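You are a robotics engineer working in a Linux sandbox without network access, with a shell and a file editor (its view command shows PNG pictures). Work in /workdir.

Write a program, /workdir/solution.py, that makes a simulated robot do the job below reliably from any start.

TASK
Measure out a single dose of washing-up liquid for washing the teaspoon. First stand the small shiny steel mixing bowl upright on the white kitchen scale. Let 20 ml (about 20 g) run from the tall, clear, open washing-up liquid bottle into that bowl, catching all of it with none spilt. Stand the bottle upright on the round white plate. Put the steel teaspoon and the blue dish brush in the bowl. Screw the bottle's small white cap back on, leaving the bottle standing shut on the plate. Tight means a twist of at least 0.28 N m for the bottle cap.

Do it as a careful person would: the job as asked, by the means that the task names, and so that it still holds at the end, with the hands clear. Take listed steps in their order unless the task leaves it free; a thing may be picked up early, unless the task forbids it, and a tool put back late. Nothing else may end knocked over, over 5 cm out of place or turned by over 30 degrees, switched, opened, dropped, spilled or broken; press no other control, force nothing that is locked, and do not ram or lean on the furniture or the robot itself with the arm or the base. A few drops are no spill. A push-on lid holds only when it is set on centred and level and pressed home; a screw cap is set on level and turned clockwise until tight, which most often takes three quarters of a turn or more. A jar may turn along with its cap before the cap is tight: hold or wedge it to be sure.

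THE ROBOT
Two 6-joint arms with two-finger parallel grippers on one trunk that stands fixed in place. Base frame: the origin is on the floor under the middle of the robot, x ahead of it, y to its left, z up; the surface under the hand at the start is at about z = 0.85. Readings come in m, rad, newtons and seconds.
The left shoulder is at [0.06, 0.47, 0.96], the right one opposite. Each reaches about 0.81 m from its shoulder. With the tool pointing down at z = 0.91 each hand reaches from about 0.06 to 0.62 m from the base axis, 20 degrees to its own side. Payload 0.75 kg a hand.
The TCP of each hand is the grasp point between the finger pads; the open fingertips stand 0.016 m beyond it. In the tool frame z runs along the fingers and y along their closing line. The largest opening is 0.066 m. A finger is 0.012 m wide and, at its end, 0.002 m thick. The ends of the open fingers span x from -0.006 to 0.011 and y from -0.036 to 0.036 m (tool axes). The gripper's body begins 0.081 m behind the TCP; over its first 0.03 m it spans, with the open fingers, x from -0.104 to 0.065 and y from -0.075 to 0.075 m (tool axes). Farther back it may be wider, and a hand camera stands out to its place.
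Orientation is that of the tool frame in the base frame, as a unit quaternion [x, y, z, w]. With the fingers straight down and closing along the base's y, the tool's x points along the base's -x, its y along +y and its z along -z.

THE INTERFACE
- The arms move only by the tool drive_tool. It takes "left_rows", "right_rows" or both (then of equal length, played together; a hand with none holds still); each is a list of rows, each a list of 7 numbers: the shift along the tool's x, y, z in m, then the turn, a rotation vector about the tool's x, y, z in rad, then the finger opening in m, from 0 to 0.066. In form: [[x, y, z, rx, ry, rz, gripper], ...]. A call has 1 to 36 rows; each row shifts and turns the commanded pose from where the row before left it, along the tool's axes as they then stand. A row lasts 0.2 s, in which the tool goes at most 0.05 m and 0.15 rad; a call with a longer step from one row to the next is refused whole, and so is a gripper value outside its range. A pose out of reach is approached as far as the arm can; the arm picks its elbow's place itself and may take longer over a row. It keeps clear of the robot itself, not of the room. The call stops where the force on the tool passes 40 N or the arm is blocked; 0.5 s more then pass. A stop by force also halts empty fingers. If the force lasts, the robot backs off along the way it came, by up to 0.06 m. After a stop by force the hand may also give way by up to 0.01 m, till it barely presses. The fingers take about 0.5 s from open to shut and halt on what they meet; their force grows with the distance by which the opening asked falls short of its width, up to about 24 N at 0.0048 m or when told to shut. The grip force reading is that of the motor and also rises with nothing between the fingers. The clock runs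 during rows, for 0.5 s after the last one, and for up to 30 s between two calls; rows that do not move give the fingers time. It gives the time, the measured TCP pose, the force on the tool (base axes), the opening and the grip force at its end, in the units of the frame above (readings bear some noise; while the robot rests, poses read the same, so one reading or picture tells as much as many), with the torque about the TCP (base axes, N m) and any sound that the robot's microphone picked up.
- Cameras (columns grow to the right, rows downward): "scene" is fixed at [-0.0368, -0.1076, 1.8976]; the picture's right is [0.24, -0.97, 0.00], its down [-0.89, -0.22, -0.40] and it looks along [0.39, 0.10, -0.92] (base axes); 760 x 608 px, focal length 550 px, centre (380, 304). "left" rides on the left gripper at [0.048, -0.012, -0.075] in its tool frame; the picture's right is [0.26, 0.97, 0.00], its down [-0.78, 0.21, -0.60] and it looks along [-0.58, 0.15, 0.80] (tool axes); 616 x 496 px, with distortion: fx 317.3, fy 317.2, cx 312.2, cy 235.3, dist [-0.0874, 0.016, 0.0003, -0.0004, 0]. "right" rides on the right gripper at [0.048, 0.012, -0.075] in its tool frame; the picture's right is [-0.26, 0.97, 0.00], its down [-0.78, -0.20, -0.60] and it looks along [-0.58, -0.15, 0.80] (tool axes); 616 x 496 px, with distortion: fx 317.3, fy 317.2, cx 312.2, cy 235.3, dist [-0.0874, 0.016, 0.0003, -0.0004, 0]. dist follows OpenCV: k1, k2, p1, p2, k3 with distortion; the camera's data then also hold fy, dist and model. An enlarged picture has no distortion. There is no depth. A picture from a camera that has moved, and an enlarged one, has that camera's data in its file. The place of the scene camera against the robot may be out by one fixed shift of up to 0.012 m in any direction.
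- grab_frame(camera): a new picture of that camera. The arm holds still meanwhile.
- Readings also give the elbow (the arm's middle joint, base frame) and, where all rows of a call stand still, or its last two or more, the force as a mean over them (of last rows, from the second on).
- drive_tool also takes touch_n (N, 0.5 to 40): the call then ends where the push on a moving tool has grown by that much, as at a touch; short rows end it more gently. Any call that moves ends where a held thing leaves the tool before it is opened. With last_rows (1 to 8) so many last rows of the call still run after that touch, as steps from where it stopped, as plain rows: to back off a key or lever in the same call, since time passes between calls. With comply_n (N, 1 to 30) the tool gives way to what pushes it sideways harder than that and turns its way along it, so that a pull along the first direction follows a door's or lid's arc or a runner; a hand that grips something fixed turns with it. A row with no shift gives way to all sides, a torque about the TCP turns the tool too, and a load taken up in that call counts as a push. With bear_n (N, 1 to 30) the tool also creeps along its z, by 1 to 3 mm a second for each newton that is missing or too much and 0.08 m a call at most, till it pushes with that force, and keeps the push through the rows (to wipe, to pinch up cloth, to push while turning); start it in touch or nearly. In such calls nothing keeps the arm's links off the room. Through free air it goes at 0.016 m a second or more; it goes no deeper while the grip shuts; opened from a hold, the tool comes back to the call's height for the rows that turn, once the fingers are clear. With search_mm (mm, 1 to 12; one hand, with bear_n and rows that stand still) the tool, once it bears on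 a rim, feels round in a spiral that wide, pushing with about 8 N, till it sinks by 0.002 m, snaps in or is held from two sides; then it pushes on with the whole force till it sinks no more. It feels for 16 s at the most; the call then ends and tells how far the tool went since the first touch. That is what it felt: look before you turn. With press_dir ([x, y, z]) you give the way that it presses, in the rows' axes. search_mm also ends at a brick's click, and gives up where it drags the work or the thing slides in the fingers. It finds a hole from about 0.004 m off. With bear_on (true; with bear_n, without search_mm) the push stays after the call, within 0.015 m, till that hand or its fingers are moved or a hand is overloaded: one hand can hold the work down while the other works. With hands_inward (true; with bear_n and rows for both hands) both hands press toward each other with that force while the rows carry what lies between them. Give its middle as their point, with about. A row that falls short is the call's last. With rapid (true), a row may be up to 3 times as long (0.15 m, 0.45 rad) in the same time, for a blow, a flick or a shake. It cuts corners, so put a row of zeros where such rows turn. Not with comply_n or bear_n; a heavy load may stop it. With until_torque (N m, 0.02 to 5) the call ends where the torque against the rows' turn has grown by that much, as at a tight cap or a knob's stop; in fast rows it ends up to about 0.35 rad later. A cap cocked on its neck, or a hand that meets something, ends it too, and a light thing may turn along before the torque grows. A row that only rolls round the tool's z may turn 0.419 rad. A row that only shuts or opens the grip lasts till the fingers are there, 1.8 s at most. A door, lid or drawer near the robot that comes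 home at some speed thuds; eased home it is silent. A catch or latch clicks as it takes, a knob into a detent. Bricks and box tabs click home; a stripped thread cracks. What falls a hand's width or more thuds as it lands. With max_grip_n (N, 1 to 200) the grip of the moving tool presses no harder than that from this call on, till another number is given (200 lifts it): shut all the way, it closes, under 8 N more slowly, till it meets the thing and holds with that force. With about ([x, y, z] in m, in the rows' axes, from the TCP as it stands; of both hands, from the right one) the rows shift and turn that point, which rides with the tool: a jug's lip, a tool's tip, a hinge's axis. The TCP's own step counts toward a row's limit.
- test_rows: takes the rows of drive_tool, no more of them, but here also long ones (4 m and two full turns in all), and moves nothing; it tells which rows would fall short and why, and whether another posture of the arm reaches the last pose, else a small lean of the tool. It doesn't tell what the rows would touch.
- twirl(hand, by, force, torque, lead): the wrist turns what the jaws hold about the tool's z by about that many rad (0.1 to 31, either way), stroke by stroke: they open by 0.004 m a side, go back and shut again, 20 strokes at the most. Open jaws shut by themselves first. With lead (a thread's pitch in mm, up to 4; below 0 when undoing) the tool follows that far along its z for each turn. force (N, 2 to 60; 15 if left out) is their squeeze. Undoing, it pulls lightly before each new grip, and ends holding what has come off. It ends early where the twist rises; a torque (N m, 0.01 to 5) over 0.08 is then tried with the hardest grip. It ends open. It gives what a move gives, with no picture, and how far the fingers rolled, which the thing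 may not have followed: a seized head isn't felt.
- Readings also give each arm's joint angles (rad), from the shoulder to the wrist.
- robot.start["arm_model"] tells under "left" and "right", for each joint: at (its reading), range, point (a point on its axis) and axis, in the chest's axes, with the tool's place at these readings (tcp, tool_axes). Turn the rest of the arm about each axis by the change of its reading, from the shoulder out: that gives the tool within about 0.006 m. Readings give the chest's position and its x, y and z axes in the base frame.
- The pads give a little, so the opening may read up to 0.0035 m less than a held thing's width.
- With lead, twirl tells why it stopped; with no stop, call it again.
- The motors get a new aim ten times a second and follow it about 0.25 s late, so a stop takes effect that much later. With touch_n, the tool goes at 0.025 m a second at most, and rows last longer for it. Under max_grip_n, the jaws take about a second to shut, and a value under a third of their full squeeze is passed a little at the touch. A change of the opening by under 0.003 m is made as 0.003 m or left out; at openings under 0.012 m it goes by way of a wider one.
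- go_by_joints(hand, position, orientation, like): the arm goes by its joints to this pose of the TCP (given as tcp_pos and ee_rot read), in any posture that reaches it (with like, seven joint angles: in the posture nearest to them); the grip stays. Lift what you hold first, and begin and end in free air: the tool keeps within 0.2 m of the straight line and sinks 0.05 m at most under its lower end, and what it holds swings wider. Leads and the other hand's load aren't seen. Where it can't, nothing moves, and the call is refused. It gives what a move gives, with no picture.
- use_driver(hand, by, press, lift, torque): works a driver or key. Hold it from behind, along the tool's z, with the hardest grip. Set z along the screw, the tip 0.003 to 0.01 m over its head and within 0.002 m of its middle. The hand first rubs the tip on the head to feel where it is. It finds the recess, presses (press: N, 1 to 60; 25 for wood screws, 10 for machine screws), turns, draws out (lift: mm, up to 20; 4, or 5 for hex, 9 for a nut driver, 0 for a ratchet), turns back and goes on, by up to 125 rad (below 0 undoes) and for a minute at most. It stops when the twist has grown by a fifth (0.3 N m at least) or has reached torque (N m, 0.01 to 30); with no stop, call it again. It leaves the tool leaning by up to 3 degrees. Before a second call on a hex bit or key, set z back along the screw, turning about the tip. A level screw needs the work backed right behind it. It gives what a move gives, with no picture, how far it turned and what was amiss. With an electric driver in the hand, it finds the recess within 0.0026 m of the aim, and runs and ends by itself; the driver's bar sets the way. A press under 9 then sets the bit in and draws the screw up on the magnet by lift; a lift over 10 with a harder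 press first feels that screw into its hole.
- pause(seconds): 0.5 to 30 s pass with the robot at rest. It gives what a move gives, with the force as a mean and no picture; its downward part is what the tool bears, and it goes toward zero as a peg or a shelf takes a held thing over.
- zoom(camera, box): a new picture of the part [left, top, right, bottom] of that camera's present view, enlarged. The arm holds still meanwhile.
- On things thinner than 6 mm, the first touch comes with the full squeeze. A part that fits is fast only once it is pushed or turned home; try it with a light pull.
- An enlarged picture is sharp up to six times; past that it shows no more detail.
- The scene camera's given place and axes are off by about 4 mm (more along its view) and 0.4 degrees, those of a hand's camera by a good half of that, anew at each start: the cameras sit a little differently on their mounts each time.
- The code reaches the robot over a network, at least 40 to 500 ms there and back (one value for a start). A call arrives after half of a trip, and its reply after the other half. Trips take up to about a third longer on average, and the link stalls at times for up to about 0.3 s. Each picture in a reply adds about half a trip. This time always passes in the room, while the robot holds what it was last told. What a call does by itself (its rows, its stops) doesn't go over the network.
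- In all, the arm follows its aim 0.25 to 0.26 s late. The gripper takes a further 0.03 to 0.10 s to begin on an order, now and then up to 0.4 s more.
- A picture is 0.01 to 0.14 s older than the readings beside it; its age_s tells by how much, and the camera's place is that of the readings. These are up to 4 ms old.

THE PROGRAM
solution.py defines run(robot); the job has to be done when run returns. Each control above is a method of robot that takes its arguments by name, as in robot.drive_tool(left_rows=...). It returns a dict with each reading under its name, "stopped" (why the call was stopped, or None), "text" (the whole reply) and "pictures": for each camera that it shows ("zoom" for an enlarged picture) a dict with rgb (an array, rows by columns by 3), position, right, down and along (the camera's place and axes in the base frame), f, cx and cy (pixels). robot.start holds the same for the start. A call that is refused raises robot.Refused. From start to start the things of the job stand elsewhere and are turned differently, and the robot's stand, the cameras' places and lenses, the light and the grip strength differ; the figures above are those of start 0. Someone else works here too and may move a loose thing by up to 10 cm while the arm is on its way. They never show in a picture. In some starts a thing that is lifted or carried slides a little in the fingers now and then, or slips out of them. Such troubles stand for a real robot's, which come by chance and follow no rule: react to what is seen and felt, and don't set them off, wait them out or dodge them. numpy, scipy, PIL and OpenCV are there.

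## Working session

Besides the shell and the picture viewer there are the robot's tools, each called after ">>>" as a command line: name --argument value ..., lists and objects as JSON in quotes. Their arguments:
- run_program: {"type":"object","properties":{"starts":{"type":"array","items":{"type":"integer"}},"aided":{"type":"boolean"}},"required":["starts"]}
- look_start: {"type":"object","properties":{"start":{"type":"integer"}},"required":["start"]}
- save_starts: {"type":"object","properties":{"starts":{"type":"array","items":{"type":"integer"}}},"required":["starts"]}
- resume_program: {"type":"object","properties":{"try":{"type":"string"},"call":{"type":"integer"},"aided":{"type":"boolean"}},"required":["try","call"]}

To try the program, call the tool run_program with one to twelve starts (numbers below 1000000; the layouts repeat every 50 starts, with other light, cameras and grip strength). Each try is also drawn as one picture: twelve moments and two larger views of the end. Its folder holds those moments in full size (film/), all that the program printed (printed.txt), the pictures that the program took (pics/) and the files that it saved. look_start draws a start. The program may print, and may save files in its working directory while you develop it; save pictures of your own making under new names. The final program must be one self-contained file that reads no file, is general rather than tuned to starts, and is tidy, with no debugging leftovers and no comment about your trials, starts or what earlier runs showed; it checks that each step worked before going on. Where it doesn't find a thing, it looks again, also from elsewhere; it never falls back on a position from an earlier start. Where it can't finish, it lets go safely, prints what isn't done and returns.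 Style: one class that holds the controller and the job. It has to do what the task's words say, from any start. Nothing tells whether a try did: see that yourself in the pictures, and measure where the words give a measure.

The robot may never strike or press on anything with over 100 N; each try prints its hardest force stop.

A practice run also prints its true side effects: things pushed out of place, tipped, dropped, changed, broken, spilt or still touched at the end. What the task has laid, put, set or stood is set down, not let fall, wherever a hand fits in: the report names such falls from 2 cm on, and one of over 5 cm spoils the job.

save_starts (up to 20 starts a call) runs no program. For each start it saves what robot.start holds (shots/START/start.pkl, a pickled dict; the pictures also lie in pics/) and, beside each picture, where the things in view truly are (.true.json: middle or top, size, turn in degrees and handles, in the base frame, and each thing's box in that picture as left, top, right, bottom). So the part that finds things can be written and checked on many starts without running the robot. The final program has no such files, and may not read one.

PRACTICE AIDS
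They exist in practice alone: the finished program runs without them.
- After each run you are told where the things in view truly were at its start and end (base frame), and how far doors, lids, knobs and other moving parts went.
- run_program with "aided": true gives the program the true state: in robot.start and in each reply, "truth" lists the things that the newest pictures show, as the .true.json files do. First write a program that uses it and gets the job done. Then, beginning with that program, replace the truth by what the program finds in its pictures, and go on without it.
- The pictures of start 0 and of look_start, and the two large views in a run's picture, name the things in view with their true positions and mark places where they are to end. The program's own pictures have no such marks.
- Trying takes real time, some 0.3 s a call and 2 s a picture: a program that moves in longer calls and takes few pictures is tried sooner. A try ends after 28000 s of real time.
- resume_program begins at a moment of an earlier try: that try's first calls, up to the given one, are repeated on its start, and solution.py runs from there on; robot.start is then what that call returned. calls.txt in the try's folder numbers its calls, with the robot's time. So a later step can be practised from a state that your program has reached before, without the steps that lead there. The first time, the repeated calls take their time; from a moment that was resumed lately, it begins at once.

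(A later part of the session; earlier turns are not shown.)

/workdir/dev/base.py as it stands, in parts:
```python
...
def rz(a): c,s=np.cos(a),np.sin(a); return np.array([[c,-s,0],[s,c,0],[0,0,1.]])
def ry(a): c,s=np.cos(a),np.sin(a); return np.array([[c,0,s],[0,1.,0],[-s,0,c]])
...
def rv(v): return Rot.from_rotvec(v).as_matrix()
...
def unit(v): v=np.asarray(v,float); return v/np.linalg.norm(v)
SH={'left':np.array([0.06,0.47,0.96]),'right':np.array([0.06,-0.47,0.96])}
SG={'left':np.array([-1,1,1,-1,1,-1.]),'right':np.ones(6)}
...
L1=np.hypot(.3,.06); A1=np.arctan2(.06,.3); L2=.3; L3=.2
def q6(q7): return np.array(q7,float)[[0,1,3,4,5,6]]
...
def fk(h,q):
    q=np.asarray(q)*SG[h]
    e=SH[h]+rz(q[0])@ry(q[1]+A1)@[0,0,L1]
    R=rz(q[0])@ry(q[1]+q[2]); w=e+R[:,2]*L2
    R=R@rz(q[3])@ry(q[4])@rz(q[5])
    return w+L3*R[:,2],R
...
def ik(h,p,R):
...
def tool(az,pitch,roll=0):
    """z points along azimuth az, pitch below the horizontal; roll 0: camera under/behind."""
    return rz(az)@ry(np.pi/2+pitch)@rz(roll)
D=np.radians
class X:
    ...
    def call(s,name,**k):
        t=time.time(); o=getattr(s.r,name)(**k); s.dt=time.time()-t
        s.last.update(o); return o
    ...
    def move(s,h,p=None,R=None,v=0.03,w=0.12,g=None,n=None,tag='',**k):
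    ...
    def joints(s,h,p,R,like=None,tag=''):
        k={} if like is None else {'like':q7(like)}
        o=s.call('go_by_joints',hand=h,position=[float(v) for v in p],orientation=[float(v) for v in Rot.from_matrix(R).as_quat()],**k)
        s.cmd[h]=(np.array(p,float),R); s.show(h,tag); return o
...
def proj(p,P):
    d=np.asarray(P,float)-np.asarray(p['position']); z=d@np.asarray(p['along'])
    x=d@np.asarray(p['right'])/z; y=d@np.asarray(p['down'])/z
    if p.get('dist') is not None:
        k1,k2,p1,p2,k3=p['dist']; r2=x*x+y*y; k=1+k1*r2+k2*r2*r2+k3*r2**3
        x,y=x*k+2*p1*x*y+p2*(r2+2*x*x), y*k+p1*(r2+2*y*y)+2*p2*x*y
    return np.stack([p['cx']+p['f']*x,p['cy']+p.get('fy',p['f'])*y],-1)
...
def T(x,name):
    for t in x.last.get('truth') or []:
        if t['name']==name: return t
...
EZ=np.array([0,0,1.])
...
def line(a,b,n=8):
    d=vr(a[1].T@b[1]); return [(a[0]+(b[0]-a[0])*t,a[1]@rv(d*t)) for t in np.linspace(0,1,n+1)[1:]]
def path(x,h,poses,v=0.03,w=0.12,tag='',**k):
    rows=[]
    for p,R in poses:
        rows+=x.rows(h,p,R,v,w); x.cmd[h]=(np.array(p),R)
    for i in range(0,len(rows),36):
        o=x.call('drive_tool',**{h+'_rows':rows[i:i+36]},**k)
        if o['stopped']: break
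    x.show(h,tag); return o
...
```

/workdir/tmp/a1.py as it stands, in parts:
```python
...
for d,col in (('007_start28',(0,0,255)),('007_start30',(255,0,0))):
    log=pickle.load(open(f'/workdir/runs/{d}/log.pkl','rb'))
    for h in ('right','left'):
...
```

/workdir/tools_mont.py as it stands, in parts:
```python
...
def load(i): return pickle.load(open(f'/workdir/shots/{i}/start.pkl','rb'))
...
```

View /workdir/tmp/m.png

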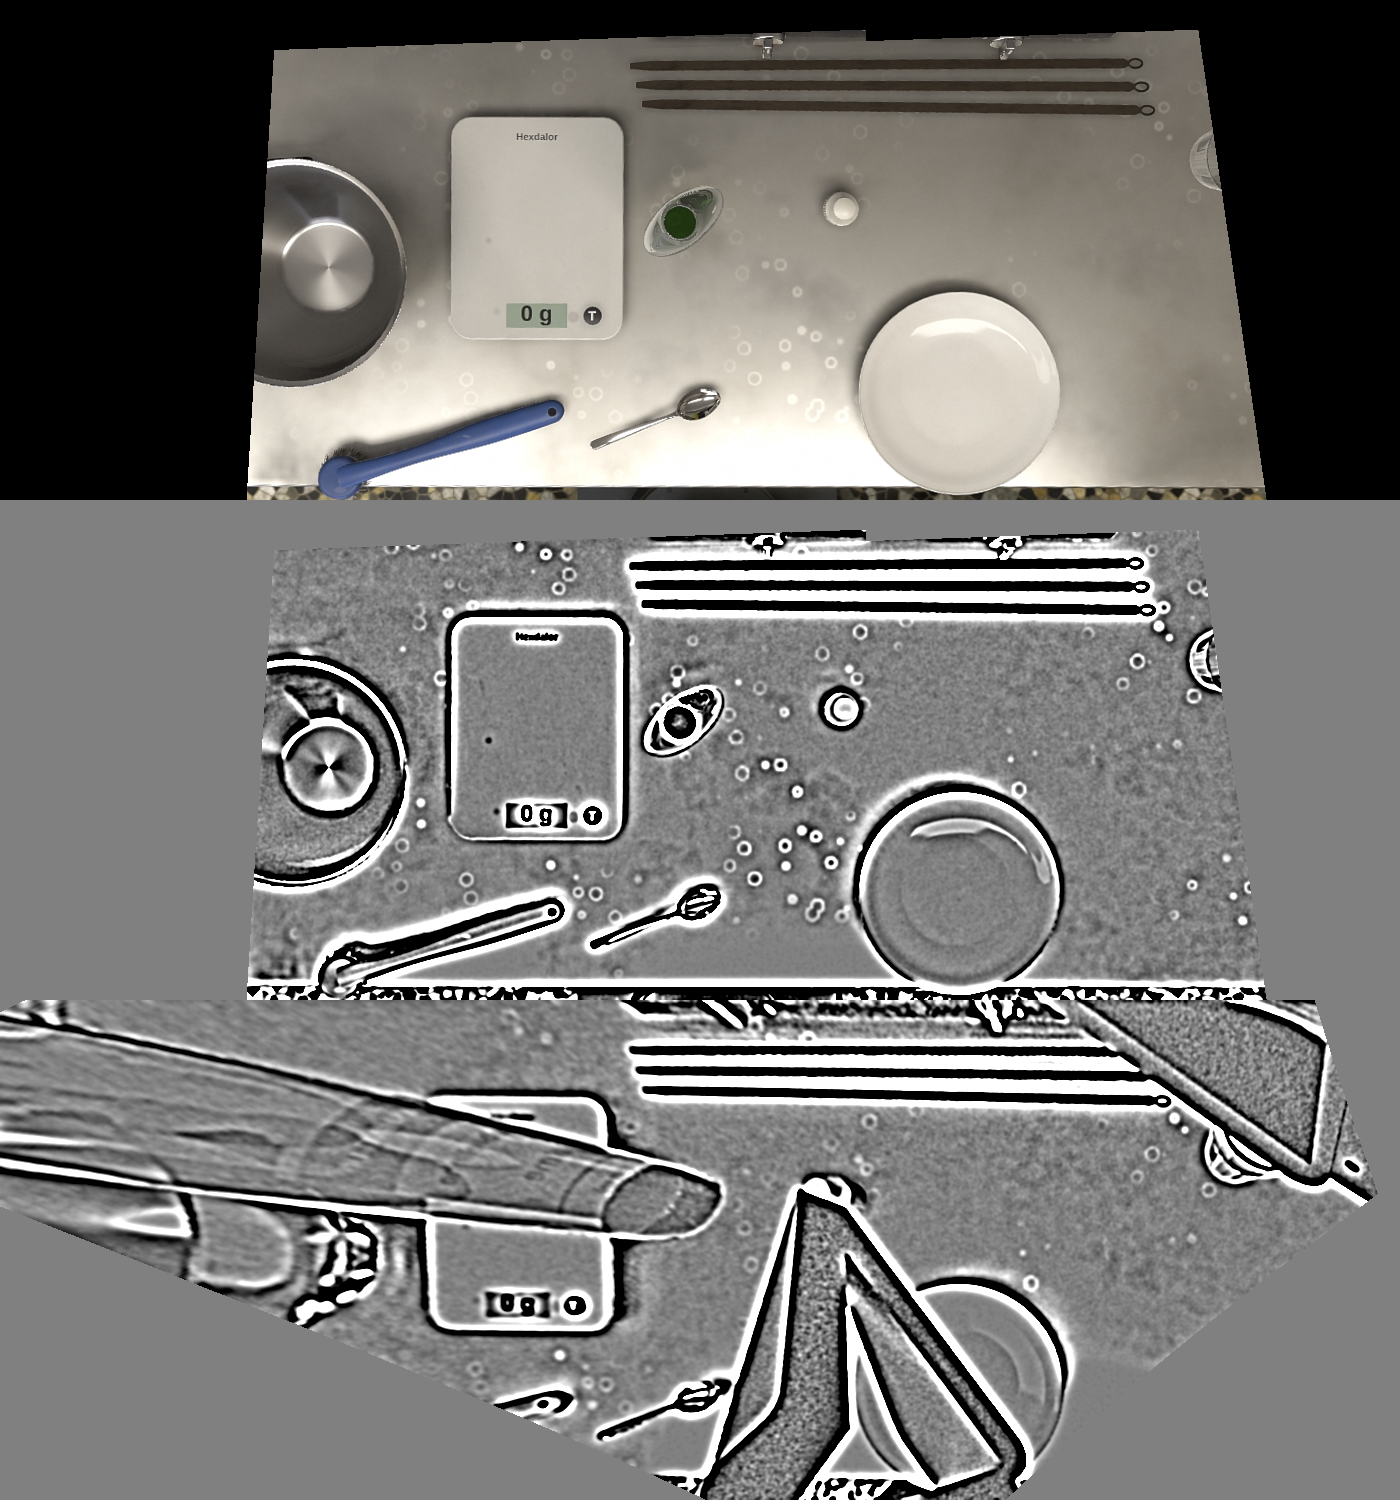

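```bash
cd /workdir; cat > dev/reg.py <<'E'
import sys,glob; sys.path.insert(0,'/workdir/dev'); sys.path.insert(0,'/workdir')
from base import *
from scipy.optimize import least_squares
from scipy import ndimage as ndi
X1,Y1,RES=0.80,0.72,0.001
GX,GY=np.meshgrid(X1-np.arange(560)*RES,Y1-np.arange(1400)*RES,indexing='ij')
G=np.stack([GX,GY,np.full_like(GX,0.85)],-1).astype(np.float32)
def pic(f): return list(pickle.load(open(f,'rb'))['pictures'].values())[0]
def rect(p,G=G):
    uv=proj(p,G).astype(np.float32); d=(G-p['position'])@p['along']; r=np.linalg.norm(G-p['position'],axis=-1)
    ok=(uv[...,0]>1)&(uv[...,1]>1)&(uv[...,0]<p['rgb'].shape[1]-2)&(uv[...,1]<p['rgb'].shape[0]-2)&(d>0.55*r)
    ok&=(r*r/(p['position'][2]-0.85)/p['f']<0.0035)
    return cv2.remap(p['rgb'],uv[...,0],uv[...,1],cv2.INTER_LINEAR),ok
def marks(im,ok):
    g=im.astype(np.float32).mean(-1); lg=np.log(g+8)
    h=cv2.GaussianBlur(lg,(0,0),1.2)-cv2.GaussianBlur(lg,(0,0),4)
    bad=(~ok)|(h<-0.06)|(h>0.16)|(g<35)
    good=cv2.dilate(bad.astype(np.uint8),cv2.getStructuringElement(cv2.MORPH_ELLIPSE,(19,19)))==0
    return h*good,good
def mapof(d):
    H=np.zeros(G.shape[:2],np.float32); OK=np.zeros(G.shape[:2],bool)
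    for f in sorted(glob.glob(d+'/*map.pkl')):
        p=pic(f); h,ok=marks(*rect(p)); n=ok&~OK; H[n]=h[n]; OK|=ok
    return H,OK,p
def moved(p,x):
    R=rv(x[:3]); q=dict(p); q['position']=p['position']+x[3:]
    for k in ('right','down','along'): q[k]=R@p[k]
    return q
def match(p,H,reach,W=11,n=70):
    h,ok=marks(*rect(p)); e=cv2.GaussianBlur(np.maximum(h,0)**2,(0,0),4)
    pk=(e==cv2.dilate(e,np.ones((17,17))))&(cv2.blur(ok.astype(np.float32),(2*W+1,2*W+1))>0.8)&(e>0.006**2)
    r,c=np.nonzero(pk); o=np.argsort(-e[r,c])[:n]; Hp=np.pad(H,reach+W); hp=np.pad(h,W); P=[];S=[]
    for i,j in zip(r[o],c[o]):
        s=cv2.matchTemplate(Hp[i:i+2*(reach+W)+1,j:j+2*(reach+W)+1]+np.random.default_rng(0).normal(0,0.002,(2*(reach+W)+1,)*2).astype(np.float32),hp[i:i+2*W+1,j:j+2*W+1],cv2.TM_CCOEFF_NORMED)
        P.append(G[i,j]); S.append(s)
    return np.array(P,float),np.array(S)
def jac(p,P):
    d=P-p['position']; J=np.zeros((len(P),2,6))
    for k in range(3):
        e=np.eye(3)[k]
        for col,v in ((k,np.cross(e,d)),(3+k,np.tile(e,(len(P),1)))):
            J[:,:,col]=(v-d*(v[:,2]/d[:,2])[:,None])[:,:2]
    return J
def coarse(p,H,sig,reach):
    P,S=match(p,H,reach,n=45)
    if len(P)<5: return None,0
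    J=jac(p,P); idx=[];dis=[]
    for i,s in enumerate(S):
        r,c=np.nonzero((s==cv2.dilate(s,np.ones((7,7))))&(s>0.55)); o=np.argsort(-s[r,c])[:4]
        for k in o: idx.append(i); dis.append([(reach-r[k])*RES,(reach-c[k])*RES])
    if len(idx)<4: return None,0
    idx=np.array(idx); dis=np.array(dis); rng=np.random.default_rng(0); Sm=np.array([np.maximum(cv2.dilate(s,np.ones((7,7)))-0.45,0) for s in S])
    k=rng.integers(len(idx),size=(30000,3)); A=J[idx[k]].reshape(-1,6,6)*sig/0.0015; b=dis[k].reshape(-1,6)/0.0015
    z=np.linalg.solve(A.transpose(0,2,1)@A+np.eye(6),(A.transpose(0,2,1)@b[...,None]))[...,0]
    z=z[(z**2).sum(1)<25]; x=z*sig
    if not len(x): return None,0
    d=np.rint(reach-np.einsum('nij,kj->kni',J,x)/RES).astype(int); ins=((d>=0)&(d<=2*reach)).all(-1); d=d.clip(0,2*reach)
    sc=(Sm[np.arange(len(P)),d[...,0],d[...,1]]*ins).sum(1)-0.02*(z**2).sum(1); b=sc.argmax()
    return x[b],sc[b]
def fine(p,H,reach):
    P,S=match(p,H,reach); U=[];Q=[]
    for a,s in zip(P,S):
        i,j=np.unravel_index(s.argmax(),s.shape)
        if s[i,j]<0.6 or min(i,j)==0 or max(i,j)==2*reach: continue
        di=0.5*(s[i-1,j]-s[i+1,j])/(s[i-1,j]-2*s[i,j]+s[i+1,j]); dj=0.5*(s[i,j-1]-s[i,j+1])/(s[i,j-1]-2*s[i,j]+s[i,j+1])
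        U.append(proj(p,a)); Q.append(a+[(reach-i-di)*RES,(reach-j-dj)*RES,0])
    return np.array(U),np.array(Q)
def register(p,H,sig=np.array([.05]*3+[.012]*3),reach=70):
    x,sc=coarse(p,H,sig,reach)
    if x is None: return None
    for r in (9,4):
        U,Q=fine(moved(p,x),H,r)
        if len(U)<5: return None
        f=lambda x: np.r_[(proj(moved(p,x),Q)-U).ravel()/0.5,x/sig*0.3]
        s=least_squares(f,x,loss='cauchy',x_scale=sig); x=s.x
    e=np.linalg.norm(proj(moved(p,x),Q)-U,axis=1); k=e<1.2
    return dict(x=x,U=U[k],Q=Q[k],n=int(k.sum()),all=len(U),rms=np.sqrt((e[k]**2).mean()) if k.any() else 9,sc=sc,sd=np.sqrt(np.diag(np.linalg.inv(s.jac.T@s.jac+np.diag(1/sig**2)))))
if __name__=='__main__':
  for d in sys.argv[1:]:
    H,OK,sp=mapof(d); out=[]
    for f in sorted(glob.glob(d+'/*right.pkl')+glob.glob(d+'/*left.pkl')):
        rec=pickle.load(open(f,'rb')); h=list(rec['pictures'])[0]; p=rec['pictures'][h]; t=time.time(); r=register(p,H)
        if r is None: continue
        q=q6(rec[h+'_joint angles']); tcp=np.array(rec[h+'_tcp_pos']); dt=r['x'][3:]+np.cross(r['x'][:3],tcp-p['position'])
        if r['n']>=9 and len(out)<25: print(os.path.basename(f)[:5],r['n'],r['all'],'%.2f %.1f'%(r['rms'],r['sc']),np.degrees(r['x'][:3]).round(1),(dt*1e3).round(0),np.degrees(r['sd'][:3]).max().round(2),q.round(1),'%.1fs'%(time.time()-t))
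        r.update(h=h,q=q,tcp=tcp,R=Rot.from_quat(rec[h+'_ee_rot']).as_matrix(),p={k:v for k,v in p.items() if k!='rgb'},F=rec[h+'_wrist_force'],T=rec[h+'_ft_torque'],f=f); out.append(r)
    print(len(out),[r['n'] for r in out])
    pickle.dump((out,{k:v for k,v in sp.items() if k!='rgb'}),open(d+'/reg.pk','wb'))
E
python3 dev/reg.py runs/007_start28 runs/007_start30
```

```text
002_r 12 13 0.34 4.6 [-0.8  1.1 -1. ] [3. 9. 2.] 0.56 [ 0.2  0.5  0.8 -0.   1.8  2.2] 0.3s
003_r 14 14 0.37 5.0 [ 0.4 -0.9 -0.5] [ 6. 12.  0.] 0.37 [ 0.5 -0.4  1.8  2.8 -1.1  0.5] 0.3s
005_r 15 15 0.26 5.9 [-0.1  1.4  0.5] [ 1. 13. -4.] 0.32 [ 0.  -0.1  1.8  1.   0.8  1.7] 0.3s
006_r 13 13 0.12 5.6 [-0.8 -0.4 -1.1] [ 8. 12. -0.] 0.3 [-0.3 -0.1  1.6 -2.8 -1.7  2.5] 0.3s
007_r 17 20 0.28 7.8 [-0.7  1.7 -0.8] [ 2. 12.  1.] 0.3 [-0.1  0.4  0.6  0.3  1.9 -2.3] 0.3s
008_r 17 18 0.20 8.5 [0.1 1.3 0.5] [ 2. 13. -5.] 0.22 [ 0.1 -0.6  2.2  0.9  0.5  1.7] 0.3s
010_r 17 17 0.19 5.4 [-0.4  1.3 -0.8] [ 2. 13.  0.] 0.31 [-0.3 -0.3  1.6  0.2  1.9 -0.4] 0.3s
011_r 10 10 0.30 3.9 [-0.8  0.6 -1.4] [12. 11.  1.] 0.45 [-0.1  0.1  1.4 -2.5 -1.7 -2.6] 0.3s
012_r 19 19 0.22 8.6 [-0.2  1.2 -0.6] [ 1. 11. -3.] 0.2 [ 0.1 -0.4  1.9  0.1  1.   2.7] 0.3s
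014_r 13 13 0.08 5.6 [-0.9  1.2 -0.9] [ 0. 11.  2.] 0.41 [ 0.2 -0.   1.4  0.1  1.6 -2.1] 0.3s
018_r 11 11 0.14 5.3 [ 0.2 -0.9 -0.4] [ 5. 11.  0.] 0.27 [ 0.2 -0.5  2.   2.9 -0.9 -0. ] 0.3s
019_r 19 19 0.29 8.1 [-0.2  0.5 -1.2] [ 9.  8. -2.] 0.38 [ 0.1 -0.4  1.9 -2.1 -1.2 -2.4] 0.3s
020_r 10 10 0.18 4.0 [ 0.2  1.2 -0. ] [ 1. 13. -6.] 0.51 [ 0.  -0.7  2.4  0.2  0.3 -2.9] 0.3s
021_r 19 19 0.16 7.2 [-0.8  1.  -0.9] [ 2. 11.  1.] 0.17 [ 0.2  0.2  1.3 -0.   1.8 -1.1] 0.3s
023_r 21 22 0.18 8.2 [-0.8  1.1 -1. ] [2. 9. 1.] 0.26 [ 0.4  0.1  1.1 -0.   1.8 -1.7] 0.3s
024_r 11 11 0.21 4.3 [-0.5  0.9 -1.4] [ 2. 14.  2.] 0.67 [-0.   0.3  0.8 -0.3  2.  -1. ] 0.3s
025_r 12 12 0.19 5.3 [-1.   0.6 -0.9] [2. 9. 2.] 0.38 [ 0.5  0.3  1.2 -0.   1.7 -0.6] 0.3s
026_r 12 12 0.30 4.8 [-0.1 -0.9 -0.7] [ 7. 12.  2.] 0.74 [ 0.4  0.2  1.3  2.9 -1.3 -0.8] 0.3s
59 [12, 14, 7, 15, 13, 17, 17, 6, 17, 10, 19, 7, 13, 5, 8, 7, 11, 19, 10, 19, 5, 21, 11, 12, 12, 7, 14, 15, 24, 21, 10, 20, 9, 16, 7, 6, 8, 11, 14, 7, 15, 8, 6, 8, 8, 6, 12, 6, 7, 20, 7, 5, 17, 5, 11, 9, 8, 6, 5]Traceback (most recent call last):
  File "/workdir/dev/reg.py", line 80, in <module>
    H,OK,sp=mapof(d); out=[]
            ~~~~~^^^
  File "/workdir/dev/reg.py", line 24, in mapof
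    return H,OK,p
                ^
UnboundLocalError: cannot access local variable 'p' where it is not associated with a value
```

```bash
cd /workdir; python3 - <<'E'
import re
s=open('dev/reg.py').read()
s=s.replace("for f in sorted(glob.glob(d+'/*map.pkl')):\n        p=pic(f);","for p in [pic(f) for f in sorted(glob.glob(d+'/*map.pkl'))]+[pickle.load(open(d+'/start.pkl','rb'))['pictures']['scene']]:\n       ")
s=s.replace("if r['n']>=9 and len(out)<25: print","if 0: print")
open('dev/reg.py','w').write(s)
E
python3 dev/reg.py runs/007_start28 runs/007_start30
cat > dev/cal.py <<'E'
import sys; sys.path.insert(0,'/workdir/dev')
from reg import *
def chain(h,q):
    """axes, points, tcp, R"""
    s=SG[h]; q=np.asarray(q)*s; R1=rz(q[0]); e=SH[h]+R1@ry(q[1]+A1)@[0,0,L1]; R3=R1@ry(q[1]+q[2]); w=e+R3[:,2]*L2
    R4=R3@rz(q[3]); R=R4@ry(q[4])@rz(q[5])
    ax=np.array([EZ,R1[:,1],R1[:,1],R3[:,2],R4[:,1],R[:,2]])*s[:,None]; pt=np.array([SH[h],SH[h],e,w,w,w])
    return ax,pt,w+L3*R[:,2],R
def torque(h,q):
    ax,pt,tcp,R=chain(h,q); e,w=pt[2],pt[3]
    ms=[(0.8,SH[h]+0.7*(e-SH[h]),2),(0.75,e+0.65*(w-e),3),(0.12,w+0.045*R[:,2],5),(0.65,w+R@[-0.015,0,0.09],6)]
    return np.array([sum(ax[j]@np.cross(c-pt[j],[0,0,-9.81*m]) for m,c,k in ms if j<k) for j in range(6)])
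def feats(r,kinds):
    t=torque(r['h'],r['q']); cols=[];nm=[]; I=np.eye(6)
    for j in range(6):
        if 'off' in kinds: cols.append(I[j]); nm.append(f'off{j+1}')
    for j in range(1,6):
        if 'flex' in kinds: cols.append(I[j]*t[j]); nm.append(f'flex{j+1}')
    for j in range(1,6):
        if 'sgn' in kinds and j>2: cols.append(I[j]*np.tanh(t[j]/0.03)); nm.append(f'sgn{j+1}')
    for j in range(6):
        if 'dir' in kinds: cols.append(I[j]*r['dir'][j]); nm.append(f'dir{j+1}')
    for j in range(6):
        if 'gain' in kinds: cols.append(I[j]*r['q'][j]); nm.append(f'gain{j+1}')
    for j in range(6):
        if 'sin' in kinds: cols+=[I[j]*np.sin(r['q'][j]),I[j]*np.cos(r['q'][j])]; nm+=[f'sin{j+1}',f'cos{j+1}']
    return np.array(cols).T,nm
def fit(d,kinds,hands=('right','left'),nmin=8,show=True):
    out,sp=pickle.load(open(d+'/reg.pk','rb')); log=pickle.load(open(d+'/log.pkl','rb'))
    out=[r for r in out if r['n']>=nmin and r['h'] in hands and r['n']>0.7*r['all']]
    for r in out:
        l=min((l for l in log if l['h']==r['h']),key=lambda l:np.abs(l['qs'][1]-r['q']).max()); r['dir']=np.sign(l['qc']-l['q0'])
        r['A'],nm=feats(r,kinds); r['ch']=chain(r['h'],r['q'])
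    n=len(nm); N=6+len(hands)*(n+6)
    sig=np.r_[[.007]*3,[.01]*3,np.tile(np.r_[[.03]*n,[.004]*3,[.0025]*3],len(hands))]
    def cam(r,x):
        k=6+hands.index(r['h'])*(n+6); dq=r['A']@x[k:k+n]; ax,pt,_,R=r['ch']; m=x[k+n:k+n+6]
        w=dq@ax+R@m[:3]; t=dq@np.cross(ax,r['p']['position']-pt)+R@m[3:]
        return np.r_[w,t]
    def res(x,per=False):
        E=[]; Rs=rv(x[:3]); o=sp['position']+x[3:6]
        for r in out:
            dd=(r['Q']-sp['position'])@Rs.T; Q=o+dd*((0.85-o[2])/dd[:,2])[:,None]
            E.append((proj(moved(r['p'],cam(r,x)),Q)-r['U']).ravel())
        return E if per else np.r_[np.concatenate(E)/1.0,x/sig]
    s=least_squares(res,np.zeros(N),x_scale=sig,loss='soft_l1',max_nfev=15); x=s.x; E=res(x,True)
    e=np.array([np.sqrt((a**2).mean()*2) for a in E])
    print(d[-7:],kinds,'pics',len(out),'px err median %.2f p90 %.2f max %.2f'%(np.median(e),np.percentile(e,90),e.max()))
    if show:
        sd=np.sqrt(np.diag(np.linalg.inv(s.jac.T@s.jac)))
        print('  scene',np.degrees(x[:3]).round(2),(x[3:6]*1e3).round(1))
        for i,h in enumerate(hands):
            k=6+i*(n+6); print('  ',h,' '.join(f'{a}={np.degrees(v):.2f}({np.degrees(u):.2f})' for a,v,u in zip(nm,x[k:k+n],sd[k:k+n])),'mount',np.degrees(x[k+n:k+n+3]).round(2),(x[k+n+3:k+n+6]*1e3).round(1))
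    return x,out,e
if __name__=='__main__':
    for d in sys.argv[1:]:
        for kinds in (['off'],['off','flex'],['off','flex','sgn'],['off','flex','dir'],['off','flex','gain'],['off','flex','sin'],['off','flex','sgn','dir']):
            fit(d,kinds,show=kinds in(['off','flex'],['off','flex','sgn','dir']))
E
python3 dev/cal.py runs/007_start28 runs/007_start30
```

```text
68 [23, 14, 17, 15, 21, 16, 18, 6, 26, 10, 29, 9, 13, 10, 9, 16, 21, 19, 10, 20, 14, 21, 17, 12, 22, 8, 20, 16, 25, 31, 15, 20, 13, 16, 12, 13, 12, 15, 15, 12, 15, 13, 14, 14, 8, 16, 13, 22, 11, 8, 21, 12, 21, 27, 21, 20, 20, 18, 14, 21, 15, 14, 15, 22, 27, 11, 16, 20]
40 [7, 5, 8, 6, 7, 4, 9, 8, 8, 9, 6, 7, 8, 6, 4, 4, 7, 5, 7, 8, 6, 4, 9, 11, 6, 12, 12, 6, 7, 4, 10, 9, 10, 13, 5, 5, 11, 6, 6, 8]
start28 ['off'] pics 67 px err median 0.46 p90 0.67 max 1.88
start28 ['off', 'flex'] pics 67 px err median 0.44 p90 0.64 max 1.74
  scene [-0.1  -0.34  0.35] [-14.6  -6.4   3.9]
   right off1=0.43(0.04) off2=-0.22(0.11) off3=0.44(0.18) off4=-0.68(0.02) off5=0.94(0.01) off6=0.94(0.23) flex2=-0.01(0.01) flex3=-0.02(0.05) flex4=-0.01(0.07) flex5=0.05(0.07) flex6=0.77(0.43) mount [-0.04 -0.13  0.01] [-0.1  0.5 -2.1]
   left off1=0.27(0.04) off2=-0.34(0.15) off3=0.04(0.26) off4=-1.54(0.02) off5=1.55(0.01) off6=-1.62(0.23) flex2=-0.00(0.02) flex3=0.14(0.07) flex4=-0.37(0.10) flex5=-0.31(0.11) flex6=0.50(0.54) mount [-0.14 -0.04  0.04] [-1.  -1.2  1.8]
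start28 ['off', 'flex', 'sgn'] pics 67 px err median 0.44 p90 0.62 max 1.73
start28 ['off', 'flex', 'dir'] pics 67 px err median 0.43 p90 0.63 max 1.70
start28 ['off', 'flex', 'gain'] pics 67 px err median 0.42 p90 0.63 max 1.74
start28 ['off', 'flex', 'sin'] pics 67 px err median 0.42 p90 0.58 max 1.72
start28 ['off', 'flex', 'sgn', 'dir'] pics 67 px err median 0.44 p90 0.61 max 1.68
  scene [-0.1  -0.33  0.33] [-14.5  -6.5   3.8]
   right off1=0.42(0.04) off2=-0.27(0.12) off3=0.48(0.21) off4=-0.68(0.02) off5=0.95(0.01) off6=0.94(0.23) flex2=-0.00(0.01) flex3=-0.02(0.05) flex4=-0.01(0.09) flex5=0.10(0.10) flex6=0.11(1.29) sgn4=0.00(0.01) sgn5=-0.02(0.01) sgn6=0.04(0.07) dir1=0.01(0.01) dir2=0.00(0.02) dir3=0.01(0.01) dir4=-0.00(0.01) dir5=0.01(0.01) dir6=0.01(0.01) mount [-0.04 -0.13  0.01] [-0.1  0.5 -2.1]
   left off1=0.29(0.05) off2=-0.43(0.18) off3=0.43(0.32) off4=-1.55(0.03) off5=1.54(0.01) off6=-1.60(0.24) flex2=0.02(0.02) flex3=0.04(0.09) flex4=-0.41(0.12) flex5=-0.16(0.15) flex6=1.02(1.48) sgn4=0.01(0.02) sgn5=-0.02(0.02) sgn6=-0.04(0.08) dir1=-0.00(0.01) dir2=-0.04(0.02) dir3=-0.01(0.01) dir4=-0.00(0.01) dir5=-0.02(0.01) dir6=0.01(0.02) mount [-0.14 -0.04  0.04] [-1.  -1.2  1.9]
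start30 ['off'] pics 17 px err median 0.41 p90 0.58 max 4.04
start30 ['off', 'flex'] pics 17 px err median 0.42 p90 0.62 max 4.05
  scene [-0.07 -0.02  0.23] [ 2.9 -5.4  7.9]
   right off1=-0.38(0.30) off2=-0.23(0.63) off3=-0.17(1.23) off4=2.98(0.20) off5=-1.21(0.19) off6=2.79(0.40) flex2=0.07(0.07) flex3=0.02(0.30) flex4=0.18(0.60) flex5=-0.04(0.63) flex6=-0.04(1.55) mount [ 0.02 -0.04  0.05] [-0.7 -0.2 -0.4]
   left off1=0.09(0.14) off2=-0.20(0.29) off3=0.20(0.53) off4=-1.03(0.05) off5=-0.18(0.02) off6=-2.25(0.24) flex2=0.01(0.04) flex3=-0.01(0.14) flex4=0.01(0.19) flex5=0.10(0.19) flex6=-0.21(1.02) mount [-0.08 -0.06  0.03] [-2.4  2.5  0.4]
start30 ['off', 'flex', 'sgn'] pics 17 px err median 0.43 p90 0.64 max 4.06
start30 ['off', 'flex', 'dir'] pics 17 px err median 0.41 p90 0.58 max 4.04
start30 ['off', 'flex', 'gain'] pics 17 px err median 0.41 p90 0.73 max 4.06
start30 ['off', 'flex', 'sin'] pics 17 px err median 0.40 p90 0.54 max 4.05
start30 ['off', 'flex', 'sgn', 'dir'] pics 17 px err median 0.41 p90 0.55 max 4.07
  scene [-0.11  0.05  0.27] [ 3.7 -3.4  6.4]
   right off1=-0.12(0.50) off2=-0.11(0.74) off3=-0.09(1.59) off4=1.60(1.79) off5=-1.20(0.31) off6=3.06(0.54) flex2=0.04(0.08) flex3=-0.02(0.39) flex4=0.41(0.98) flex5=-0.34(1.34) flex6=-0.06(1.70) sgn4=-1.34(1.82) sgn5=-0.01(0.19) sgn6=-0.10(0.24) dir1=-0.02(0.06) dir2=-0.07(0.29) dir3=-0.10(0.46) dir4=-0.01(0.06) dir5=-0.07(0.28) dir6=0.00(0.12) mount [-0.03 -0.04  0.02] [-0.9  0.   0.3]
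   left off1=0.03(0.18) off2=-0.27(0.38) off3=0.27(0.64) off4=-1.03(0.06) off5=-0.17(0.03) off6=-2.33(0.25) flex2=0.02(0.06) flex3=-0.01(0.18) flex4=0.16(0.25) flex5=0.28(0.48) flex6=-0.17(1.58) sgn4=-0.01(0.05) sgn5=-0.02(0.08) sgn6=-0.01(0.12) dir1=-0.01(0.04) dir2=-0.00(0.09) dir3=-0.01(0.04) dir4=0.01(0.02) dir5=-0.02(0.04) dir6=0.01(0.04) mount [-0.03  0.01  0.01] [-2.9  3.2  0.2]/workdir/dev/reg.py:10: RuntimeWarning: overflow encountered in cast
  uv=proj(p,G).astype(np.float32); d=(G-p['position'])@p['along']; r=np.linalg.norm(G-p['position'],axis=-1)
```

```bash
cd /workdir
cat > dev/e6.py <<'E'
def run(robot):
    x=X(robot); log=[]; h='right'
    import builtins; x.show=lambda *a:None
    for p,R in (([0.42,-0.3,1.16],tool(0.4,D(90))),([0.66,-0.2,1.12],tool(D(0),0))):
        q=min(ik(h,p,R),key=lambda q:abs(q[3])); x.joints(h,p,R,q)
        def rec(): log.append((x.last['time_s'],q.copy(),x.q(h),x.last[h+'_wrist_force'],x.last[h+'_ft_torque']))
        rec()
        for n,st in ((8,0.005),(5,0),(16,-0.005),(5,0),(16,0.005)):
            for i in range(n):
                if st: q=q+st*np.array([.5,1,1,1,1,1]); x.move(h,*fk(h,q),n=1)
                else: x.call('pause',seconds=2)
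                rec()
    pickle.dump(log,open('log.pkl','wb'))
E
cat dev/base.py dev/e6.py > solution.py
```

```text
(no output)
```

>>> run_program --starts '[2]'

```text
start 2: the program ran to its end; ended at 131 s after 102 calls; force stops 0; side effects: none; picture: runs/008_start2/film.png
truly, at the start (base frame, m): steel mixing bowl middle [0.51, 0.38, 0.9], turned -90.0 degrees; kitchen scale pan top [0.568, 0.17, 0.868], turned -90.0 degrees; washing-up liquid bottle middle [0.524, 0.007, 0.997], turned -135.0 degrees; side plate middle [0.403, -0.196, 0.86], turned 19.0 degrees; teaspoon middle [0.337, 0.093, 0.857], turned -48.0 degrees; dish brush middle [0.35, 0.33, 0.87], turned -90.0 degrees; wire brush middle [0.595, 0.519, 0.87], turned -86.0 degrees; faceted glass middle [0.62, -0.51, 0.895], turned -90.0 degrees
truly, at the end (base frame, m): steel mixing bowl middle [0.51, 0.38, 0.9], turned -90.0 degrees; kitchen scale pan top [0.568, 0.17, 0.868], turned -90.0 degrees; washing-up liquid bottle middle [0.524, 0.007, 0.997], turned -135.0 degrees; side plate middle [0.403, -0.196, 0.86], turned 19.0 degrees; teaspoon middle [0.337, 0.093, 0.857], turned -48.0 degrees; dish brush middle [0.35, 0.33, 0.87], turned -90.0 degrees; darkened flat skewer middle [0.672, -0.189, 0.851], turned -90.0 degrees; right hot plate heat dial middle [0.733, -0.285, 0.893], turned to 210.0 degrees (shut 210.0, open 0.0); darkened flat skewer middle [0.693, -0.183, 0.851], turned -90.0 degrees; bottle cap middle [0.57, -0.13, 0.872], turned -90.0 degrees; darkened flat skewer middle [0.714, -0.177, 0.851], turned -90.0 degrees; left hot plate heat dial middle [0.733, -0.055, 0.893], turned to 210.0 degrees (shut 210.0, open 0.0); hot plate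 middle [0.875, -0.17, 0.892], turned -90.0 degrees; faceted glass middle [0.62, -0.51, 0.895], turned -90.0 degrees; kitchen scale tare button middle [0.464, 0.115, 0.869], slid to -0.0 (shut 0.0, open 0.002); wire brush middle [0.595, 0.519, 0.87], turned -86.0 degrees
truly, parts that move: right hot plate heat dial turns from 210 (shut) to 0 (open) degrees: 210 at the start, 210 to 210 on the way, 210 at the end; left hot plate heat dial turns from 210 (shut) to 0 (open) degrees: 210 at the start, 210 to 210 on the way, 210 at the end; kitchen scale tare button slides from 0 (shut) to 2 (open) mm: -0 at the start, -0 to -0 on the way, -0 at the end; kettle lid turns from 0 (shut) to 82 (open) degrees: -0 at the start, -0 to -0 on the way, -0 at the end
```

```bash
cd /workdir; cat > tmp/a3.py <<'E'
import sys; sys.path.insert(0,'/workdir/dev')
from cal import *
log=pickle.load(open('/workdir/runs/008_start2/log.pkl','rb'))
im=np.full((660,1500,3),255,np.uint8); e=np.array([l[2]-l[1] for l in log])
for j in range(6):
    y0=[60,300,400,480,540,610][j]
    cv2.line(im,(0,y0),(1500,y0),(0,0,0))
    for k in (-10,10,20,30,40)[:5 if j==1 else 2]: cv2.line(im,(0,y0-k*4),(1500,y0-k*4),(220,220,220))
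    cv2.polylines(im,[np.array([(i*14+10,int(y0-v*4000)) for i,v in enumerate(e[:,j])])],False,[(255,0,0),(0,0,255),(0,150,0)][j%3],2)
for b in (0,51):
  for i in (0,8,13,29,34,50): cv2.line(im,((i+b)*14+10,0),((i+b)*14+10,660),(180,180,180))
cv2.imwrite('/workdir/tmp/m.png',im)
print(torque('right',log[0][1]),torque('right',log[60][1]))
A=[]
for d in ('007_start28','007_start30'):
    for l in pickle.load(open(f'/workdir/runs/{d}/log.pkl','rb')):
        A.append(np.r_[torque(l['h'],l['qc']),l['qs'][0]-l['qc'],l['qc']-l['q0']])
A=np.array(A)
for j in (1,2,3,4):
    for s in (1,-1):
        k=A[:,12+j]*s>0.08; f=least_squares(lambda c:(c[0]+c[1]*A[k,j]-A[k,6+j]*1e3),[0,0],loss='cauchy',f_scale=2)
        print(j+1,s,f.x.round(2),np.median(abs(f.fun)).round(1),A[k,j].min().round(2),A[k,j].max().round(2))
E
python3 tmp/a3.py
```

```text
[0.     6.0004 3.4878 0.0036 0.0956 0.    ] [0.     8.1434 4.0188 0.3244 0.2794 0.0028]
2 1 [-6.53  1.58] 2.1 2.58 8.24
2 -1 [15.21  4.23] 1.6 1.13 6.0
3 1 [-3.8   0.19] 1.9 3.43 4.24
3 -1 [9.   1.27] 2.5 3.2 4.16
4 1 [-3.61 13.76] 1.5 -0.57 0.24
4 -1 [3.89 9.96] 1.6 -0.5 0.2
5 1 [-6.16 10.13] 2.3 -0.18 0.49
5 -1 [5.28 3.21] 2.2 -0.44 0.36
```

View /workdir/tmp/m.png

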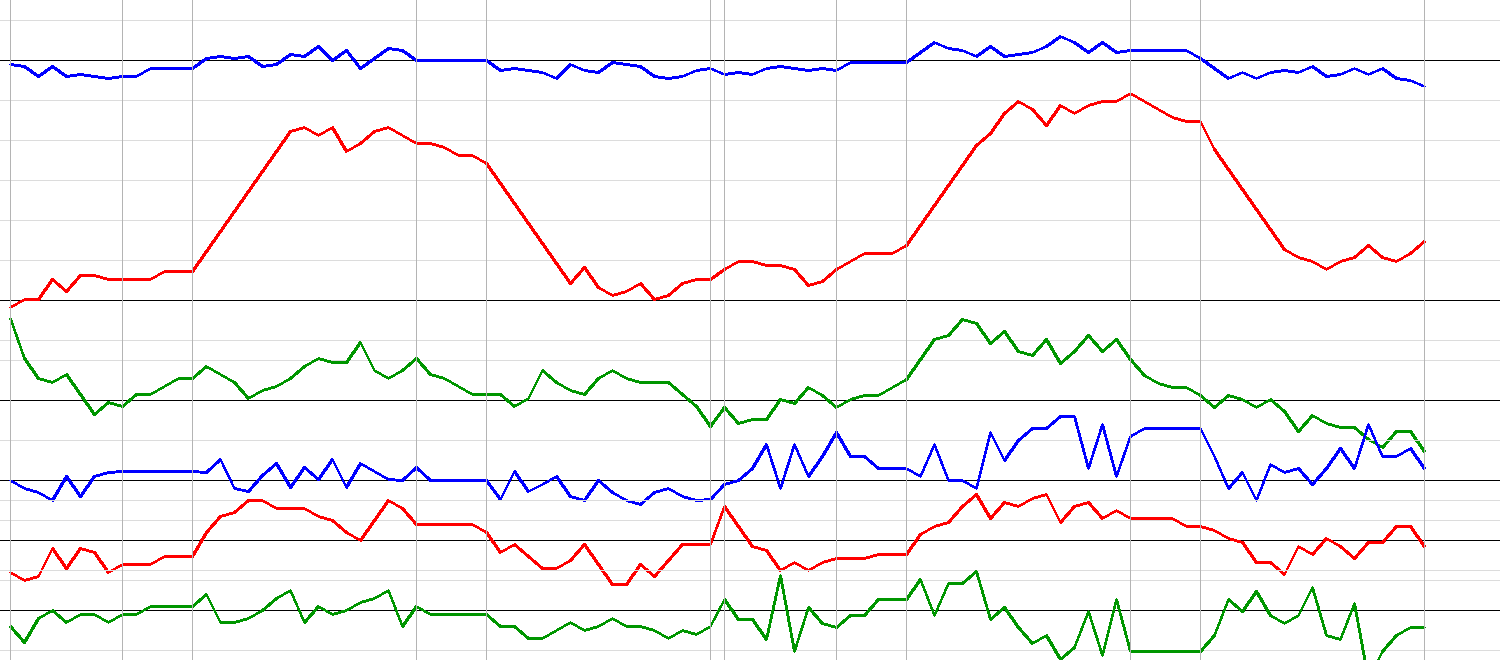

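```bash
cd /workdir; cat > tmp/a4.py <<'E'
import sys; sys.path.insert(0,'/workdir/dev')
from cal import *
out,sp=pickle.load(open('/workdir/runs/007_start28/reg.pk','rb')); out=[r for r in out if r['n']>=8]
hands=['right','left']; sig=np.r_[[.007]*3,[.008]*3,np.tile(np.r_[.008,.008,.01,.035,.035,.035,[.004]*3,[.002]*3],2)]
def J(r):
    ax,pt,_,R=chain(r['h'],r['q']); k=6+12*hands.index(r['h'])
    def f(x):
        dq=x[k:k+6]; m=x[k+6:k+12]; Rs=rv(x[:3]); o=sp['position']+x[3:6]; dd=(r['Q']-sp['position'])@Rs.T; Q=o+dd*((0.85-o[2])/dd[:,2])[:,None]
        return proj(moved(r['p'],np.r_[dq@ax+R@m[:3],dq@np.cross(ax,r['p']['position']-pt)+R@m[3:]]),Q).ravel()
    return np.array([(f(e*1e-5)-f(0*e))/1e-5 for e in np.eye(30)]).T/0.5
for r in out: r['H']=J(r).T@J(r)
tasks=[('right',[.42,-.28,1.15],tool(.5,D(90))),('right',[.55,-.2,.87],tool(.5,D(85))),('right',[.52,-.06,1.0],tool(.7,D(10))),('left',[.35,.0,.86],tool(-1,D(80))),('left',[.42,.35,.94],tool(-.3,D(80)))]
A=[]
for h,p,R in tasks:
    ax,pt,t,_=chain(h,min(ik(h,p,R),key=lambda q:abs(q[3]))); a=np.zeros((6,30)); k=6+12*hands.index(h); a[:3,k:k+6]=np.cross(ax,t-pt).T*1e3; a[3:,k:k+6]=ax.T*57.3*3
    d=np.array(p)-sp['position']; a[:3,:3]=-np.array([np.cross(e,d) for e in np.eye(3)]).T*1e3; a[:3,3:6]=-np.eye(3)*1e3; u=unit(d); a[:3,:6]-=np.outer(d/d[2],a[2,:6]); A.append(a)
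A=np.concatenate(A); H=np.diag(1/sig**2); ok=[r for r in out if (r['h']=='left' or r['tcp'][1]<-0.33) and r['n']>=14]
for i in range(12):
    b=min(ok,key=lambda r:np.trace(A@np.linalg.inv(H+r['H'])@A.T)); ok=[r for r in ok if r is not b]; H=H+b['H']
    print(b['h'],b['n'],b['q'].round(2),b['tcp'].round(2),b['p']['along'].round(1),np.sqrt(np.diag(A@np.linalg.inv(H)@A.T)).reshape(5,6)[:,:3].round(1).tolist() if i>6 else '')
E
python3 tmp/a4.py
```

```text
right 20 [ 0.18  0.22  1.3  -0.04  1.76 -1.09] [ 0.45 -0.41  1.06] [ 0.2  0.4 -0.9] 
left 27 [ 0.13 -0.24  1.7   0.34  1.55 -0.06] [0.36 0.36 1.11] [ 0.7 -0.2 -0.7] 
right 18 [ 0.08 -0.57  2.17  0.89  0.52  1.72] [ 0.41 -0.36  1.17] [ 0.5  0.2 -0.8] 
left 14 [-0.83 -0.26  1.88  1.23  1.9   0.58] [0.33 0.51 1.19] [ 0.6 -0.4 -0.7] 
right 15 [0.15 0.53 0.82 0.05 1.68 1.35] [ 0.57 -0.38  1.06] [ 0.2 -0.5 -0.8] 
left 20 [ 0.65 -0.25  1.6  -0.15  1.42  1.89] [0.35 0.28 1.15] [ 0.4  0.5 -0.8] 
right 31 [-0.07 -0.48  1.78 -2.46 -1.6  -2.05] [ 0.31 -0.36  1.18] [ 0.4  0.  -0.9] 
left 21 [ 0.41 -0.05  1.66  0.05  0.96 -2.15] [0.47 0.28 1.08] [ 0.  -0.7 -0.7] [[0.5, 0.5, 0.3], [0.2, 0.3, 0.4], [0.4, 0.5, 0.4], [0.5, 0.2, 0.4], [0.4, 0.3, 0.2]]
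left 20 [-0.48 -0.08  1.71  0.82  1.16  1.82] [0.48 0.54 1.12] [ 0.1 -0.2 -1. ] [[0.4, 0.4, 0.2], [0.2, 0.2, 0.4], [0.4, 0.4, 0.4], [0.3, 0.2, 0.3], [0.2, 0.2, 0.2]]
right 23 [ 0.25  0.52  0.81 -0.    1.83  2.25] [ 0.53 -0.35  1.06] [-0.4 -0.5 -0.8] [[0.4, 0.4, 0.2], [0.2, 0.2, 0.3], [0.3, 0.4, 0.3], [0.3, 0.2, 0.3], [0.2, 0.2, 0.2]]
left 21 [-0.11  0.3   1.06  0.69  1.82  1.67] [0.49 0.39 1.14] [-0.2 -0.1 -1. ] [[0.4, 0.3, 0.2], [0.2, 0.2, 0.3], [0.3, 0.4, 0.3], [0.2, 0.2, 0.3], [0.2, 0.2, 0.2]]
right 15 [-0.05  0.25  1.41 -2.11 -1.19 -0.86] [ 0.56 -0.34  1.11] [-0.2  0.6 -0.7] [[0.3, 0.3, 0.2], [0.1, 0.2, 0.3], [0.3, 0.3, 0.3], [0.2, 0.2, 0.3], [0.2, 0.2, 0.2]]
```

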